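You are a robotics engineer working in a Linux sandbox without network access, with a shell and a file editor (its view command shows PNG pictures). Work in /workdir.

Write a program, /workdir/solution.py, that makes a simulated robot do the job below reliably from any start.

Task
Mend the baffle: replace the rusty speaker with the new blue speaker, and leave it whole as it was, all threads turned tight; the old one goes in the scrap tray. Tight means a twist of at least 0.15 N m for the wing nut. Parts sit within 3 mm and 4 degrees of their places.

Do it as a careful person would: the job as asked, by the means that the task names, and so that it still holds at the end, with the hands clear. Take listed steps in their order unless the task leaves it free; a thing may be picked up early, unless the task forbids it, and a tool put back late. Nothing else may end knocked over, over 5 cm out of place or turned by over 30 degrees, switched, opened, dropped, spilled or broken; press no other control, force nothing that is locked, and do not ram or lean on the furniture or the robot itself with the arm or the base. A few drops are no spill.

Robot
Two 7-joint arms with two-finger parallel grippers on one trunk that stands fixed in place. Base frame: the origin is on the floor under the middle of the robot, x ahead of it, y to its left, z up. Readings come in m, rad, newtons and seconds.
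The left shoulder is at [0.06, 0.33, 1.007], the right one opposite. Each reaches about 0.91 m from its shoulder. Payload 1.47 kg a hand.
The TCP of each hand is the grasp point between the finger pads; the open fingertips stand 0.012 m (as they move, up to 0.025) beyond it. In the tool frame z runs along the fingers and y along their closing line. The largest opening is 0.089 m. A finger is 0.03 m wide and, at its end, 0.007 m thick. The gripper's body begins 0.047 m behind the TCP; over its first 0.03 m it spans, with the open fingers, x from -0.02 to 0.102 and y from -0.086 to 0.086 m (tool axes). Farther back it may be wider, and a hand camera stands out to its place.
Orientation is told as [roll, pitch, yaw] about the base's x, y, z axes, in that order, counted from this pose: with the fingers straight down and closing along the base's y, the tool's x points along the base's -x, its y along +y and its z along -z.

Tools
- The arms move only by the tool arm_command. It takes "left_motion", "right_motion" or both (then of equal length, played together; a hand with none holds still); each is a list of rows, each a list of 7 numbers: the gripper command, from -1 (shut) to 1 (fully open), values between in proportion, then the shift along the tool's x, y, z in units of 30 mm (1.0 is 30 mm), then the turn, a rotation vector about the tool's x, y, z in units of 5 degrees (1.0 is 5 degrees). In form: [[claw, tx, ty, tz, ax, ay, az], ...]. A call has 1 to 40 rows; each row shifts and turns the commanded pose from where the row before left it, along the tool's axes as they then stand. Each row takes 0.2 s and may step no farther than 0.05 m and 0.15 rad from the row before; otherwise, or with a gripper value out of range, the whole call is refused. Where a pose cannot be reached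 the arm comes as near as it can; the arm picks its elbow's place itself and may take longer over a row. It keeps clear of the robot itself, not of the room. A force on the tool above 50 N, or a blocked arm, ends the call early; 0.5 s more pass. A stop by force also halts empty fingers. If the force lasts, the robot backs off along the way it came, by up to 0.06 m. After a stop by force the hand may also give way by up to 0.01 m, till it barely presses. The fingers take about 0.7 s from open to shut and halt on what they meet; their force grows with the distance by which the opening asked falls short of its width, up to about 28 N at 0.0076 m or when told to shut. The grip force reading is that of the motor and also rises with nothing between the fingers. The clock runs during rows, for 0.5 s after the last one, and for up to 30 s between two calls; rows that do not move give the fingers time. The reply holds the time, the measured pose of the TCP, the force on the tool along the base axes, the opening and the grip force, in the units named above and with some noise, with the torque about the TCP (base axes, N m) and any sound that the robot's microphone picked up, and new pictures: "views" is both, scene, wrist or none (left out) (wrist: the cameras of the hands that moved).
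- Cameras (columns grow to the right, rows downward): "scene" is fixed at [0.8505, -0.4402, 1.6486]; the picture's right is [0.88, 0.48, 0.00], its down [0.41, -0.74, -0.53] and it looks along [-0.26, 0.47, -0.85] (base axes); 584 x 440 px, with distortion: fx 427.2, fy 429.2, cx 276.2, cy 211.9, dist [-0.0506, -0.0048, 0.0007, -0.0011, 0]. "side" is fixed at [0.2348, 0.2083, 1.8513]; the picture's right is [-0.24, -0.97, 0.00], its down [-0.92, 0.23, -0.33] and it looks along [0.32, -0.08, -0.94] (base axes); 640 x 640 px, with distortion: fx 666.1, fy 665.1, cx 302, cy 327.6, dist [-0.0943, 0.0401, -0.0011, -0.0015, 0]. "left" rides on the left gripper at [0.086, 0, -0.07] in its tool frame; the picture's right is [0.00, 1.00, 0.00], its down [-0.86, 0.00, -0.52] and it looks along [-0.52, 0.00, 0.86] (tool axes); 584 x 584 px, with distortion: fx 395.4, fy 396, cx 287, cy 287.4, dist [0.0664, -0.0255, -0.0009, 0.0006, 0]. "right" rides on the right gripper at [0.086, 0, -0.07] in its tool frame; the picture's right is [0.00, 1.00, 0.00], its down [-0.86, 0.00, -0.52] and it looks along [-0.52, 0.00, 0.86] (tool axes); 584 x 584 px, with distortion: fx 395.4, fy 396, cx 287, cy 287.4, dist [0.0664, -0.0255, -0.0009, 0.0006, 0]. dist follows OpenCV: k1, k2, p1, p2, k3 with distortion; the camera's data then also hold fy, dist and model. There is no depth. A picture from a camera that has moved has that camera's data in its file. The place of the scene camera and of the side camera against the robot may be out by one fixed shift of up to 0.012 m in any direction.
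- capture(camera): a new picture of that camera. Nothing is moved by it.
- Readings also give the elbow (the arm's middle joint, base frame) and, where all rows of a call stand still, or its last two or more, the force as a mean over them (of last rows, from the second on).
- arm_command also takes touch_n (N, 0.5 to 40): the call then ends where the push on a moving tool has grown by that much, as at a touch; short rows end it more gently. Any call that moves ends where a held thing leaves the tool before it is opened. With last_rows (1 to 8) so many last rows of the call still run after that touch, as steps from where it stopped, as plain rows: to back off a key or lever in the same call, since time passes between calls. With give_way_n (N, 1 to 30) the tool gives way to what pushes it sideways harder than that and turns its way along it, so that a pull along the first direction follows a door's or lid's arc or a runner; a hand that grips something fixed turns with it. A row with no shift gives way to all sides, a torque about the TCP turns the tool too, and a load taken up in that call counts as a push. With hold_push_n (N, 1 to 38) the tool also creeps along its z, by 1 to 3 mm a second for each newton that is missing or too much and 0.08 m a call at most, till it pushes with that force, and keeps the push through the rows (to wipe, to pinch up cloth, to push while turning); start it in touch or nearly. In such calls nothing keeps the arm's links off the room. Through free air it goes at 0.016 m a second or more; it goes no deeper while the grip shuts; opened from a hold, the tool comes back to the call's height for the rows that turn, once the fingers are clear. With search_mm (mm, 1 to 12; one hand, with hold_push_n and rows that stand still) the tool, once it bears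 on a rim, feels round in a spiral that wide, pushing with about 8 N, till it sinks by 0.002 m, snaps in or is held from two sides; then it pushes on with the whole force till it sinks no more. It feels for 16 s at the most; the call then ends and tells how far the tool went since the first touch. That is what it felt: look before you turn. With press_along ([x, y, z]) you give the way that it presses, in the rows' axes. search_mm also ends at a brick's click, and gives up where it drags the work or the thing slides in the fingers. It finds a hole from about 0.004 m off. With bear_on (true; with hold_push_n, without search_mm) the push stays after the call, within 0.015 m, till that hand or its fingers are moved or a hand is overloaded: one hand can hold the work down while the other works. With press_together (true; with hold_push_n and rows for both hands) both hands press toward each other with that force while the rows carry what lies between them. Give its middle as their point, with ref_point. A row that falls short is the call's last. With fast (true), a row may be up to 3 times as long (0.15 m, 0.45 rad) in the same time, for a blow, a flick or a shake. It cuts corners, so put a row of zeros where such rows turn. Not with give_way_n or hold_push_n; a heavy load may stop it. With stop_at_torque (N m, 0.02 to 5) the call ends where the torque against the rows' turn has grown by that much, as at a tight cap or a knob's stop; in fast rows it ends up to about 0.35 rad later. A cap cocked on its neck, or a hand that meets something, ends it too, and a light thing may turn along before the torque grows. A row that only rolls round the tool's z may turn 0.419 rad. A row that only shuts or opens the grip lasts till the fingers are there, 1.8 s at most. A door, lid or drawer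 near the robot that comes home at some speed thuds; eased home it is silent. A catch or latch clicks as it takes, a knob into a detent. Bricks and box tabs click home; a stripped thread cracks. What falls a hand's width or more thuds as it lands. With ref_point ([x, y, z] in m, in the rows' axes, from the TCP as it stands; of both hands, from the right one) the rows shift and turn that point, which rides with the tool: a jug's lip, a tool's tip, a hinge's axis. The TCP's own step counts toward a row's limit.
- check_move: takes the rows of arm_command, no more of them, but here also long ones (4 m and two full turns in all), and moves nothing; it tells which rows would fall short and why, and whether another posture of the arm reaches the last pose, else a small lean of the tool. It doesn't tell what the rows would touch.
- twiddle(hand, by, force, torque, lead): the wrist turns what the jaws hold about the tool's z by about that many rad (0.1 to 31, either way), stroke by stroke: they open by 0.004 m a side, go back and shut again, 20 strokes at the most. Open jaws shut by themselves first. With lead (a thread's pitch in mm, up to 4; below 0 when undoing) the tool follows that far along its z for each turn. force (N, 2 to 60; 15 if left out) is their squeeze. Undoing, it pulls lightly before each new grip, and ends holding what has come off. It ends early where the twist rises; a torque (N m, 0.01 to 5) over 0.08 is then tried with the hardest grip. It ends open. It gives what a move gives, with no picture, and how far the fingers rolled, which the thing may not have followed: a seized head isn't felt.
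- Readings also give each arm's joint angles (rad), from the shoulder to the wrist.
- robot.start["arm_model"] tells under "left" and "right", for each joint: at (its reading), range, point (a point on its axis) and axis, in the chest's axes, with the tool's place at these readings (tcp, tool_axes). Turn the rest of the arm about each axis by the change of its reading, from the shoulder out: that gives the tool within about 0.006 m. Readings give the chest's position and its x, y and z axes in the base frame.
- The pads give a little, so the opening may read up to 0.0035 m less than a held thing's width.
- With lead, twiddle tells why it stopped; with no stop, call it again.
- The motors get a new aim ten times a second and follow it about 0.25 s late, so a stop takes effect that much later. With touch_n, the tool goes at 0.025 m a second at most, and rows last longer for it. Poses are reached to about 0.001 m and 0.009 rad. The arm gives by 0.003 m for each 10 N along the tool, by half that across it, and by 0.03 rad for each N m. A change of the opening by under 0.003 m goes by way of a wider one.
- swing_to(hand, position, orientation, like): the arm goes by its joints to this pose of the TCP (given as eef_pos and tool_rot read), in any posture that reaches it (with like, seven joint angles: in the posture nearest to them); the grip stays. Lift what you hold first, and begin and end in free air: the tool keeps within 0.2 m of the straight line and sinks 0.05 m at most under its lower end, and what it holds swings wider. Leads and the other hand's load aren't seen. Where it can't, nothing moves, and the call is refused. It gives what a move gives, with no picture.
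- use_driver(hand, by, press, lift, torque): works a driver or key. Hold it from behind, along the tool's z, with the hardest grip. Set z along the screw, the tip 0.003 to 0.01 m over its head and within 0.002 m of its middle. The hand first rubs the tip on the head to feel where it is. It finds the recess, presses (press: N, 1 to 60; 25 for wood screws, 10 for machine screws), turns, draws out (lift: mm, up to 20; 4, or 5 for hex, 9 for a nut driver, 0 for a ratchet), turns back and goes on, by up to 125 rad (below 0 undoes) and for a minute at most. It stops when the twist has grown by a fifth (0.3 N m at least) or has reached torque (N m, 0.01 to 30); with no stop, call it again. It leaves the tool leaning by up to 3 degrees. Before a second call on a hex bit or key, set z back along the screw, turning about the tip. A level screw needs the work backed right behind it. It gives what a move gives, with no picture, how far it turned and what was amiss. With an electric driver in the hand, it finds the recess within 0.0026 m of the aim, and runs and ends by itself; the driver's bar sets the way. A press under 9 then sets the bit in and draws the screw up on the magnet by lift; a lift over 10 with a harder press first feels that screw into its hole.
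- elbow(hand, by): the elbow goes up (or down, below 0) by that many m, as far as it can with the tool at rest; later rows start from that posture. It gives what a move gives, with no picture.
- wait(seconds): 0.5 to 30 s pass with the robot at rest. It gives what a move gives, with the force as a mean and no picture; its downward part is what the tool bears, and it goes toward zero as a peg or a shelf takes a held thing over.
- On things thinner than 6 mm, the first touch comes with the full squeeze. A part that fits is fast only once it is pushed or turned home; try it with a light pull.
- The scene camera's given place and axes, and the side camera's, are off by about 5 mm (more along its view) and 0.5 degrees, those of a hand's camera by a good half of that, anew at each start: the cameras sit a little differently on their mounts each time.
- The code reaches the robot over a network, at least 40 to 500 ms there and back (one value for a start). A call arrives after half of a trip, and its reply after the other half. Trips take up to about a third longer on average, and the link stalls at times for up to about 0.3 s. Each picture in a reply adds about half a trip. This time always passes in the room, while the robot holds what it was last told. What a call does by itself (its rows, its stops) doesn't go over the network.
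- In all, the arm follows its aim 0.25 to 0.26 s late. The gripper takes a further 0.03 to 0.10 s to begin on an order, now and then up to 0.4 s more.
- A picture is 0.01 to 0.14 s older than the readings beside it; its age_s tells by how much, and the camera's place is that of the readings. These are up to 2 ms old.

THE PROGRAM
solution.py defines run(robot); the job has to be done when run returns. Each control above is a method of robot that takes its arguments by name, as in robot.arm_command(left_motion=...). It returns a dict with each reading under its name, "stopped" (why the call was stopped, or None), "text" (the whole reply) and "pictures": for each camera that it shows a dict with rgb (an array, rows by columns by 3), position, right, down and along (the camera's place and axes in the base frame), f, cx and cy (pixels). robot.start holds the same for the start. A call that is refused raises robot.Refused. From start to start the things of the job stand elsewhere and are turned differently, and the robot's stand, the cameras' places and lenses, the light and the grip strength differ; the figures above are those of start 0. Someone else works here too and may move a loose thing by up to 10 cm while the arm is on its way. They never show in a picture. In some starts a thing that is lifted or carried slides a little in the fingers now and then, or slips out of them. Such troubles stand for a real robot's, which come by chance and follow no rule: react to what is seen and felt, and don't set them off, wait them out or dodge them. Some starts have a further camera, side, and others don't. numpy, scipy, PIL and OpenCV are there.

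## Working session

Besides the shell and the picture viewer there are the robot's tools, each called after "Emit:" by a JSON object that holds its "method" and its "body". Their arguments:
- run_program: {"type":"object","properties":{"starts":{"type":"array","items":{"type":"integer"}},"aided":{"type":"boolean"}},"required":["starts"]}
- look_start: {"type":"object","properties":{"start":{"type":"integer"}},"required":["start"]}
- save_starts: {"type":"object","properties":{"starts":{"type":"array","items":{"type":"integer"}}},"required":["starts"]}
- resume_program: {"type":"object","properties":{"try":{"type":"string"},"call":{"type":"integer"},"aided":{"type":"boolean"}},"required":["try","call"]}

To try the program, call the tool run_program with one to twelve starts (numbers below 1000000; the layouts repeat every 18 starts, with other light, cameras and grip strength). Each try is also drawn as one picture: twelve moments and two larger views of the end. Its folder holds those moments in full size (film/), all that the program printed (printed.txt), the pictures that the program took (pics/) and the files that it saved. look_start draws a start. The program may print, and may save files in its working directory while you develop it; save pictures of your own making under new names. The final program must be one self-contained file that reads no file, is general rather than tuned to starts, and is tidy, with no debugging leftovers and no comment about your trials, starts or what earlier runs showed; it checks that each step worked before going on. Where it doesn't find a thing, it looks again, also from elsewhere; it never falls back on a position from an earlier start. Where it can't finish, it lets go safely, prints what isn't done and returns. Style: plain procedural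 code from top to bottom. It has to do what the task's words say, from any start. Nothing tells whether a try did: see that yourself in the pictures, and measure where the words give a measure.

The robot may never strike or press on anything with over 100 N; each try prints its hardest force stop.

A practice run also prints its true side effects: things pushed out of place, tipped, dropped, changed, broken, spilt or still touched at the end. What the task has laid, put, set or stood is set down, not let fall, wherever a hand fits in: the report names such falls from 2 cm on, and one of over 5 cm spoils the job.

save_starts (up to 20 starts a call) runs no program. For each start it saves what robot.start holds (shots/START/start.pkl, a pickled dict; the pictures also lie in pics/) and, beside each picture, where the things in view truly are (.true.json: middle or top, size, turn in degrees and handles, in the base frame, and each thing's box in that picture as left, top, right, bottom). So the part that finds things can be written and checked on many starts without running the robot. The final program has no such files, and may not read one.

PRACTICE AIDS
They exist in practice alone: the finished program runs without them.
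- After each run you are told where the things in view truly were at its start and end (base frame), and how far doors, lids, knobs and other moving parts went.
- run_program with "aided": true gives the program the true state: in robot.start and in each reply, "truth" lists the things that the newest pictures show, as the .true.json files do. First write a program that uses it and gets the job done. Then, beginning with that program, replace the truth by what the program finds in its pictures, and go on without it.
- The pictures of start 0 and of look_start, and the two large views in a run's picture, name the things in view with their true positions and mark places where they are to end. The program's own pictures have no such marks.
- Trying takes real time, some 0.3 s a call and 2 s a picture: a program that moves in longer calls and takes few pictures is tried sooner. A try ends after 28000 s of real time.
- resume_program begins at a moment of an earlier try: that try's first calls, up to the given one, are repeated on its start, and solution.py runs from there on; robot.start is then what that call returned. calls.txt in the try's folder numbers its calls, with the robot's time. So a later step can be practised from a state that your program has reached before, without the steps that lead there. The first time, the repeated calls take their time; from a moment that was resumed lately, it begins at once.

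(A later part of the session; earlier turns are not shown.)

Emit:
{"method": "run_program", "body": {"starts": [180,181,182,183,184,185,186,187,188,189,190,191]}}

```text
start 180: the program ran to its end; ended at 2011 s after 1209 calls; force stops 0; side effects: none; picture: runs/020_start180/film.png
truly, at the start (base frame, m): baffle board middle [0.621, 0.197, 0.764], turned -103.0 degrees; blue speaker middle [0.645, 0.507, 0.78], turned -34.0 degrees; clamp ring middle [0.621, 0.197, 0.783], turned -103.0 degrees; wing nut middle [0.674, 0.114, 0.782], turned -103.0 degrees; wing nut middle [0.704, 0.249, 0.782], turned -103.0 degrees; wing nut middle [0.569, 0.28, 0.782], turned -103.0 degrees; wing nut middle [0.538, 0.145, 0.782], turned -103.0 degrees; rusty speaker middle [0.621, 0.197, 0.804], turned -103.0 degrees; scrap top [0.625, -0.173, 0.744], turned -64.0 degrees; scrap tray middle [0.625, -0.173, 0.755], turned -64.0 degrees
truly, at the end (base frame, m): baffle board middle [0.62, 0.196, 0.764], turned -103.0 degrees; blue speaker middle [0.621, 0.195, 0.804], turned -104.0 degrees; clamp ring middle [0.62, 0.196, 0.783], turned -104.0 degrees; wing nut middle [0.672, 0.113, 0.782], turned -106.0 degrees; wing nut middle [0.704, 0.248, 0.782], turned 143.0 degrees; wing nut middle [0.569, 0.28, 0.782], turned 90.0 degrees; wing nut middle [0.537, 0.145, 0.782], turned -76.0 degrees; rusty speaker middle [0.626, -0.173, 0.784], turned -131.0 degrees; scrap top [0.625, -0.173, 0.744], turned -64.0 degrees
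The baffle is mended.

start 181: the program ran to its end; ended at 2388 s after 1204 calls; force stops 0; side effects: none; picture: runs/020_start181/film.png
truly, at the start (base frame, m): baffle board middle [0.694, 0.059, 0.764], turned -92.0 degrees; blue speaker middle [0.637, 0.339, 0.78], turned -88.0 degrees; clamp ring middle [0.694, 0.059, 0.783], turned -92.0 degrees; wing nut middle [0.761, -0.013, 0.782], turned -92.0 degrees; wing nut middle [0.766, 0.125, 0.782], turned -92.0 degrees; wing nut middle [0.628, 0.131, 0.782], turned -92.0 degrees; wing nut middle [0.622, -0.008, 0.782], turned -92.0 degrees; rusty speaker middle [0.694, 0.059, 0.804], turned -92.0 degrees; scrap top [0.659, -0.285, 0.744], turned -91.0 degrees; scrap tray middle [0.659, -0.285, 0.755], turned -91.0 degrees
truly, at the end (base frame, m): baffle board middle [0.692, 0.059, 0.764], turned -89.0 degrees; blue speaker middle [0.693, 0.058, 0.804], turned -89.0 degrees; clamp ring middle [0.693, 0.058, 0.783], turned -89.0 degrees; wing nut middle [0.763, -0.009, 0.782], turned -31.0 degrees; wing nut middle [0.76, 0.13, 0.782], turned -35.0 degrees; wing nut middle [0.622, 0.127, 0.782], turned -74.0 degrees; wing nut middle [0.624, -0.012, 0.782], turned -60.0 degrees; rusty speaker middle [0.661, -0.284, 0.784], turned -126.0 degrees; scrap top [0.659, -0.285, 0.744], turned -91.0 degrees
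The baffle is mended.

start 182: the program ran to its end; ended at 2039 s after 1174 calls; force stops 0; side effects: none; picture: runs/020_start182/film.png
truly, at the start (base frame, m): baffle board middle [0.658, 0.214, 0.764], turned -85.0 degrees; blue speaker middle [0.662, 0.525, 0.78], turned -24.0 degrees; clamp ring middle [0.658, 0.214, 0.783], turned -85.0 degrees; wing nut middle [0.732, 0.151, 0.782], turned -85.0 degrees; wing nut middle [0.721, 0.289, 0.782], turned -85.0 degrees; wing nut middle [0.583, 0.277, 0.782], turned -85.0 degrees; wing nut middle [0.594, 0.139, 0.782], turned -85.0 degrees; rusty speaker middle [0.658, 0.214, 0.804], turned -85.0 degrees; scrap top [0.612, -0.152, 0.744], turned -79.0 degrees; scrap tray middle [0.612, -0.152, 0.755], turned -79.0 degrees
truly, at the end (base frame, m): baffle board middle [0.656, 0.212, 0.764], turned -85.0 degrees; blue speaker middle [0.657, 0.211, 0.804], turned -86.0 degrees; clamp ring middle [0.656, 0.212, 0.783], turned -86.0 degrees; wing nut middle [0.731, 0.148, 0.782], turned -29.0 degrees; wing nut middle [0.72, 0.286, 0.782], turned -34.0 degrees; wing nut middle [0.582, 0.275, 0.782], turned -71.0 degrees; wing nut middle [0.592, 0.137, 0.782], turned -47.0 degrees; rusty speaker middle [0.611, -0.152, 0.784], turned -115.0 degrees; scrap top [0.612, -0.152, 0.744], turned -79.0 degrees
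The baffle is mended.

start 183: the program ran to its end; ended at 2066 s after 1183 calls; force stops 0; side effects: none; picture: runs/020_start183/film.png
truly, at the start (base frame, m): baffle board middle [0.724, 0.149, 0.764], turned -81.0 degrees; blue speaker middle [0.756, 0.475, 0.78], turned 87.0 degrees; clamp ring middle [0.724, 0.149, 0.783], turned -81.0 degrees; wing nut middle [0.803, 0.092, 0.782], turned -81.0 degrees; wing nut middle [0.781, 0.229, 0.782], turned -81.0 degrees; wing nut middle [0.644, 0.206, 0.782], turned -81.0 degrees; wing nut middle [0.666, 0.069, 0.782], turned -81.0 degrees; rusty speaker middle [0.724, 0.149, 0.804], turned -81.0 degrees; scrap top [0.754, -0.172, 0.744], turned -86.0 degrees
truly, at the end (base frame, m): baffle board middle [0.722, 0.149, 0.764], turned -80.0 degrees; blue speaker middle [0.722, 0.148, 0.804], turned -81.0 degrees; clamp ring middle [0.722, 0.149, 0.783], turned -80.0 degrees; wing nut middle [0.802, 0.093, 0.782], turned -31.0 degrees; wing nut middle [0.779, 0.229, 0.782], turned -19.0 degrees; wing nut middle [0.642, 0.206, 0.782], turned -62.0 degrees; wing nut middle [0.665, 0.069, 0.782], turned -57.0 degrees; rusty speaker middle [0.755, -0.172, 0.784], turned -109.0 degrees; scrap top [0.754, -0.172, 0.744], turned -86.0 degrees
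The baffle is mended.

start 184: the program ran to its end; ended at 2353 s after 1205 calls; force stops 0; side effects: none; picture: runs/020_start184/film.png
truly, at the start (base frame, m): baffle board middle [0.638, 0.089, 0.764], turned -82.0 degrees; blue speaker middle [0.679, 0.391, 0.78], turned -85.0 degrees; clamp ring middle [0.638, 0.089, 0.783], turned -82.0 degrees; wing nut middle [0.716, 0.03, 0.782], turned -82.0 degrees; wing nut middle [0.698, 0.167, 0.782], turned -82.0 degrees; wing nut middle [0.561, 0.149, 0.782], turned -82.0 degrees; wing nut middle [0.579, 0.012, 0.782], turned -82.0 degrees; rusty speaker middle [0.638, 0.089, 0.804], turned -82.0 degrees; scrap top [0.625, -0.247, 0.744], turned -83.0 degrees; scrap tray middle [0.625, -0.247, 0.755], turned -83.0 degrees
truly, at the end (base frame, m): baffle board middle [0.635, 0.09, 0.764], turned -85.0 degrees; blue speaker middle [0.636, 0.09, 0.804], turned -84.0 degrees; clamp ring middle [0.636, 0.089, 0.783], turned -85.0 degrees; wing nut middle [0.711, 0.027, 0.782], turned -30.0 degrees; wing nut middle [0.698, 0.165, 0.782], turned -26.0 degrees; wing nut middle [0.56, 0.152, 0.782], turned -61.0 degrees; wing nut middle [0.573, 0.014, 0.782], turned -58.0 degrees; rusty speaker middle [0.626, -0.246, 0.784], turned -115.0 degrees; scrap top [0.625, -0.247, 0.744], turned -83.0 degrees
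The baffle is mended.

start 185: the program ran to its end; ended at 1956 s after 1188 calls; force stops 0; side effects: none; picture: runs/020_start185/film.png
truly, at the start (base frame, m): baffle board middle [0.587, 0.008, 0.764], turned -87.0 degrees; blue speaker middle [0.563, 0.366, 0.78], turned 26.0 degrees; clamp ring middle [0.587, 0.008, 0.783], turned -87.0 degrees; wing nut middle [0.66, -0.057, 0.782], turned -87.0 degrees; wing nut middle [0.652, 0.081, 0.782], turned -87.0 degrees; wing nut middle [0.514, 0.073, 0.782], turned -87.0 degrees; wing nut middle [0.522, -0.065, 0.782], turned -87.0 degrees; rusty speaker middle [0.587, 0.008, 0.804], turned -87.0 degrees; scrap top [0.523, -0.324, 0.744], turned -94.0 degrees; scrap tray middle [0.523, -0.324, 0.755], turned -94.0 degrees
truly, at the end (base frame, m): baffle board middle [0.587, 0.011, 0.764], turned -87.0 degrees; blue speaker middle [0.587, 0.009, 0.804], turned -88.0 degrees; clamp ring middle [0.587, 0.01, 0.783], turned -87.0 degrees; wing nut middle [0.659, -0.055, 0.782], turned -38.0 degrees; wing nut middle [0.653, 0.083, 0.782], turned -37.0 degrees; wing nut middle [0.514, 0.077, 0.782], turned -66.0 degrees; wing nut middle [0.521, -0.062, 0.782], turned -57.0 degrees; rusty speaker middle [0.526, -0.324, 0.784], turned -122.0 degrees; scrap top [0.523, -0.324, 0.744], turned -94.0 degrees; scrap tray middle [0.523, -0.324, 0.755], turned -94.0 degrees
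The baffle is mended.

start 186: the program ran to its end; ended at 2108 s after 1229 calls; force stops 0; side effects: none; picture: runs/020_start186/film.png
truly, at the start (base frame, m): baffle board middle [0.706, 0.104, 0.764], turned -93.0 degrees; blue speaker middle [0.704, 0.474, 0.78], turned -157.0 degrees; clamp ring middle [0.706, 0.104, 0.783], turned -93.0 degrees; wing nut middle [0.772, 0.031, 0.782], turned -93.0 degrees; wing nut middle [0.779, 0.17, 0.782], turned -93.0 degrees; wing nut middle [0.64, 0.177, 0.782], turned -93.0 degrees; wing nut middle [0.633, 0.038, 0.782], turned -93.0 degrees; rusty speaker middle [0.706, 0.104, 0.804], turned -93.0 degrees; scrap top [0.671, -0.234, 0.744], turned -88.0 degrees
truly, at the end (base frame, m): baffle board middle [0.702, 0.103, 0.764], turned -94.0 degrees; blue speaker middle [0.703, 0.104, 0.804], turned -95.0 degrees; clamp ring middle [0.702, 0.103, 0.783], turned -95.0 degrees; wing nut middle [0.766, 0.029, 0.782], turned -37.0 degrees; wing nut middle [0.776, 0.167, 0.782], turned -31.0 degrees; wing nut middle [0.638, 0.177, 0.782], turned -67.0 degrees; wing nut middle [0.628, 0.039, 0.782], turned -62.0 degrees; rusty speaker middle [0.672, -0.233, 0.784], turned -125.0 degrees; scrap top [0.671, -0.234, 0.744], turned -88.0 degrees
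Setback: the blue speaker is no longer where it was
Setback: the ring has shifted in the fingers
Setback: the ring is not in the fingers
The baffle is mended.

start 187: the program ran to its end; ended at 2041 s after 1176 calls; force stops 0; side effects: none; picture: runs/020_start187/film.png
truly, at the start (base frame, m): baffle board middle [0.54, 0.155, 0.764], turned -107.0 degrees; blue speaker middle [0.617, 0.512, 0.78], turned 148.0 degrees; clamp ring middle [0.54, 0.155, 0.783], turned -107.0 degrees; wing nut middle [0.586, 0.068, 0.782], turned -107.0 degrees; wing nut middle [0.626, 0.2, 0.782], turned -107.0 degrees; wing nut middle [0.494, 0.241, 0.782], turned -107.0 degrees; wing nut middle [0.453, 0.109, 0.782], turned -107.0 degrees; rusty speaker middle [0.54, 0.155, 0.804], turned -107.0 degrees; scrap top [0.491, -0.189, 0.744], turned -81.0 degrees; scrap tray middle [0.491, -0.189, 0.755], turned -81.0 degrees
truly, at the end (base frame, m): baffle board middle [0.537, 0.155, 0.764], turned -107.0 degrees; blue speaker middle [0.537, 0.155, 0.804], turned -107.0 degrees; clamp ring middle [0.538, 0.155, 0.783], turned -107.0 degrees; wing nut middle [0.583, 0.069, 0.782], turned -37.0 degrees; wing nut middle [0.624, 0.201, 0.782], turned 133.0 degrees; wing nut middle [0.492, 0.242, 0.782], turned 38.0 degrees; wing nut middle [0.451, 0.11, 0.782], turned -71.0 degrees; rusty speaker middle [0.494, -0.189, 0.784], turned -137.0 degrees; scrap top [0.491, -0.189, 0.744], turned -81.0 degrees; scrap tray middle [0.491, -0.189, 0.755], turned -81.0 degrees
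The baffle is mended.

start 188: the program ran to its end; ended at 2201 s after 1312 calls; force stops 0; side effects: none; picture: runs/020_start188/film.png
truly, at the start (base frame, m): baffle board middle [0.685, 0.272, 0.764], turned -105.0 degrees; blue speaker middle [0.676, 0.601, 0.78], turned -82.0 degrees; clamp ring middle [0.685, 0.272, 0.783], turned -105.0 degrees; wing nut middle [0.734, 0.187, 0.782], turned -105.0 degrees; wing nut middle [0.769, 0.321, 0.782], turned -105.0 degrees; wing nut middle [0.635, 0.357, 0.782], turned -105.0 degrees; wing nut middle [0.6, 0.223, 0.782], turned -105.0 degrees; rusty speaker middle [0.685, 0.272, 0.804], turned -105.0 degrees; scrap top [0.688, -0.127, 0.744], turned -88.0 degrees; scrap tray middle [0.688, -0.127, 0.755], turned -88.0 degrees
truly, at the end (base frame, m): baffle board middle [0.683, 0.272, 0.764], turned -105.0 degrees; blue speaker middle [0.683, 0.273, 0.804], turned -105.0 degrees; clamp ring middle [0.684, 0.272, 0.783], turned -105.0 degrees; wing nut middle [0.733, 0.187, 0.782], turned -68.0 degrees; wing nut middle [0.768, 0.321, 0.782], turned 132.0 degrees; wing nut middle [0.634, 0.357, 0.782], turned 110.0 degrees; wing nut middle [0.599, 0.223, 0.782], turned -76.0 degrees; rusty speaker middle [0.688, -0.127, 0.784], turned -135.0 degrees; scrap top [0.688, -0.127, 0.744], turned -88.0 degrees
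The baffle is mended.

start 189: the program ran to its end; ended at 2059 s after 1214 calls; force stops 0; side effects: none; picture: runs/020_start189/film.png
truly, at the start (base frame, m): baffle board middle [0.626, 0.155, 0.764], turned -92.0 degrees; blue speaker middle [0.701, 0.422, 0.78], turned 168.0 degrees; clamp ring middle [0.626, 0.155, 0.783], turned -92.0 degrees; wing nut middle [0.693, 0.083, 0.782], turned -92.0 degrees; wing nut middle [0.697, 0.222, 0.782], turned -92.0 degrees; wing nut middle [0.558, 0.226, 0.782], turned -92.0 degrees; wing nut middle [0.554, 0.087, 0.782], turned -92.0 degrees; rusty speaker middle [0.626, 0.155, 0.804], turned -92.0 degrees; scrap top [0.671, -0.145, 0.744], turned -93.0 degrees; scrap tray middle [0.671, -0.145, 0.755], turned -93.0 degrees
truly, at the end (base frame, m): baffle board middle [0.625, 0.154, 0.764], turned -92.0 degrees; blue speaker middle [0.626, 0.154, 0.804], turned -93.0 degrees; clamp ring middle [0.626, 0.154, 0.783], turned -92.0 degrees; wing nut middle [0.692, 0.083, 0.782], turned -32.0 degrees; wing nut middle [0.697, 0.221, 0.782], turned -24.0 degrees; wing nut middle [0.559, 0.226, 0.782], turned -55.0 degrees; wing nut middle [0.554, 0.087, 0.782], turned -54.0 degrees; rusty speaker middle [0.671, -0.146, 0.784], turned -116.0 degrees; scrap top [0.671, -0.145, 0.744], turned -93.0 degrees
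Setback: the blue speaker is not in the fingers
The baffle is mended.

start 190: the program ran to its end; ended at 1923 s after 1156 calls; force stops 0; side effects: none; picture: runs/020_start190/film.png
truly, at the start (base frame, m): baffle board middle [0.513, 0.144, 0.764], turned -96.0 degrees; blue speaker middle [0.554, 0.472, 0.78], turned -66.0 degrees; clamp ring middle [0.513, 0.144, 0.783], turned -96.0 degrees; wing nut middle [0.574, 0.067, 0.782], turned -96.0 degrees; wing nut middle [0.589, 0.205, 0.782], turned -96.0 degrees; wing nut middle [0.451, 0.22, 0.782], turned -96.0 degrees; wing nut middle [0.436, 0.082, 0.782], turned -96.0 degrees; rusty speaker middle [0.513, 0.144, 0.804], turned -96.0 degrees; scrap top [0.54, -0.194, 0.744], turned -74.0 degrees; scrap tray middle [0.54, -0.194, 0.755], turned -74.0 degrees
truly, at the end (base frame, m): baffle board middle [0.514, 0.145, 0.764], turned -97.0 degrees; blue speaker middle [0.515, 0.145, 0.804], turned -97.0 degrees; clamp ring middle [0.515, 0.145, 0.783], turned -97.0 degrees; wing nut middle [0.575, 0.068, 0.782], turned -37.0 degrees; wing nut middle [0.591, 0.206, 0.782], turned -30.0 degrees; wing nut middle [0.454, 0.222, 0.782], turned -73.0 degrees; wing nut middle [0.437, 0.085, 0.782], turned -61.0 degrees; rusty speaker middle [0.542, -0.194, 0.784], turned -121.0 degrees; scrap top [0.54, -0.194, 0.744], turned -74.0 degrees; scrap tray middle [0.54, -0.194, 0.755], turned -74.0 degrees
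The baffle is mended.

start 191: the program ran to its end; ended at 2096 s after 1222 calls; force stops 0; side effects: none; picture: runs/020_start191/film.png
truly, at the start (base frame, m): baffle board middle [0.615, 0.06, 0.764], turned -84.0 degrees; blue speaker middle [0.61, 0.331, 0.78], turned 94.0 degrees; clamp ring middle [0.615, 0.06, 0.783], turned -84.0 degrees; wing nut middle [0.692, -0.002, 0.782], turned -84.0 degrees; wing nut middle [0.677, 0.136, 0.782], turned -84.0 degrees; wing nut middle [0.539, 0.121, 0.782], turned -84.0 degrees; wing nut middle [0.554, -0.016, 0.782], turned -84.0 degrees; rusty speaker middle [0.615, 0.06, 0.804], turned -84.0 degrees; scrap top [0.606, -0.273, 0.744], turned -75.0 degrees; scrap tray middle [0.606, -0.273, 0.755], turned -75.0 degrees
truly, at the end (base frame, m): baffle board middle [0.613, 0.06, 0.764], turned -85.0 degrees; blue speaker middle [0.613, 0.06, 0.804], turned -86.0 degrees; clamp ring middle [0.613, 0.06, 0.783], turned -86.0 degrees; wing nut middle [0.687, -0.004, 0.782], turned -32.0 degrees; wing nut middle [0.676, 0.135, 0.782], turned -28.0 degrees; wing nut middle [0.538, 0.124, 0.782], turned -61.0 degrees; wing nut middle [0.549, -0.015, 0.782], turned -56.0 degrees; rusty speaker middle [0.607, -0.272, 0.784], turned -117.0 degrees; scrap top [0.606, -0.273, 0.744], turned -75.0 degrees; scrap tray middle [0.606, -0.273, 0.755], turned -75.0 degrees
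Setback: the ring is not in the fingers
The baffle is mended.
```

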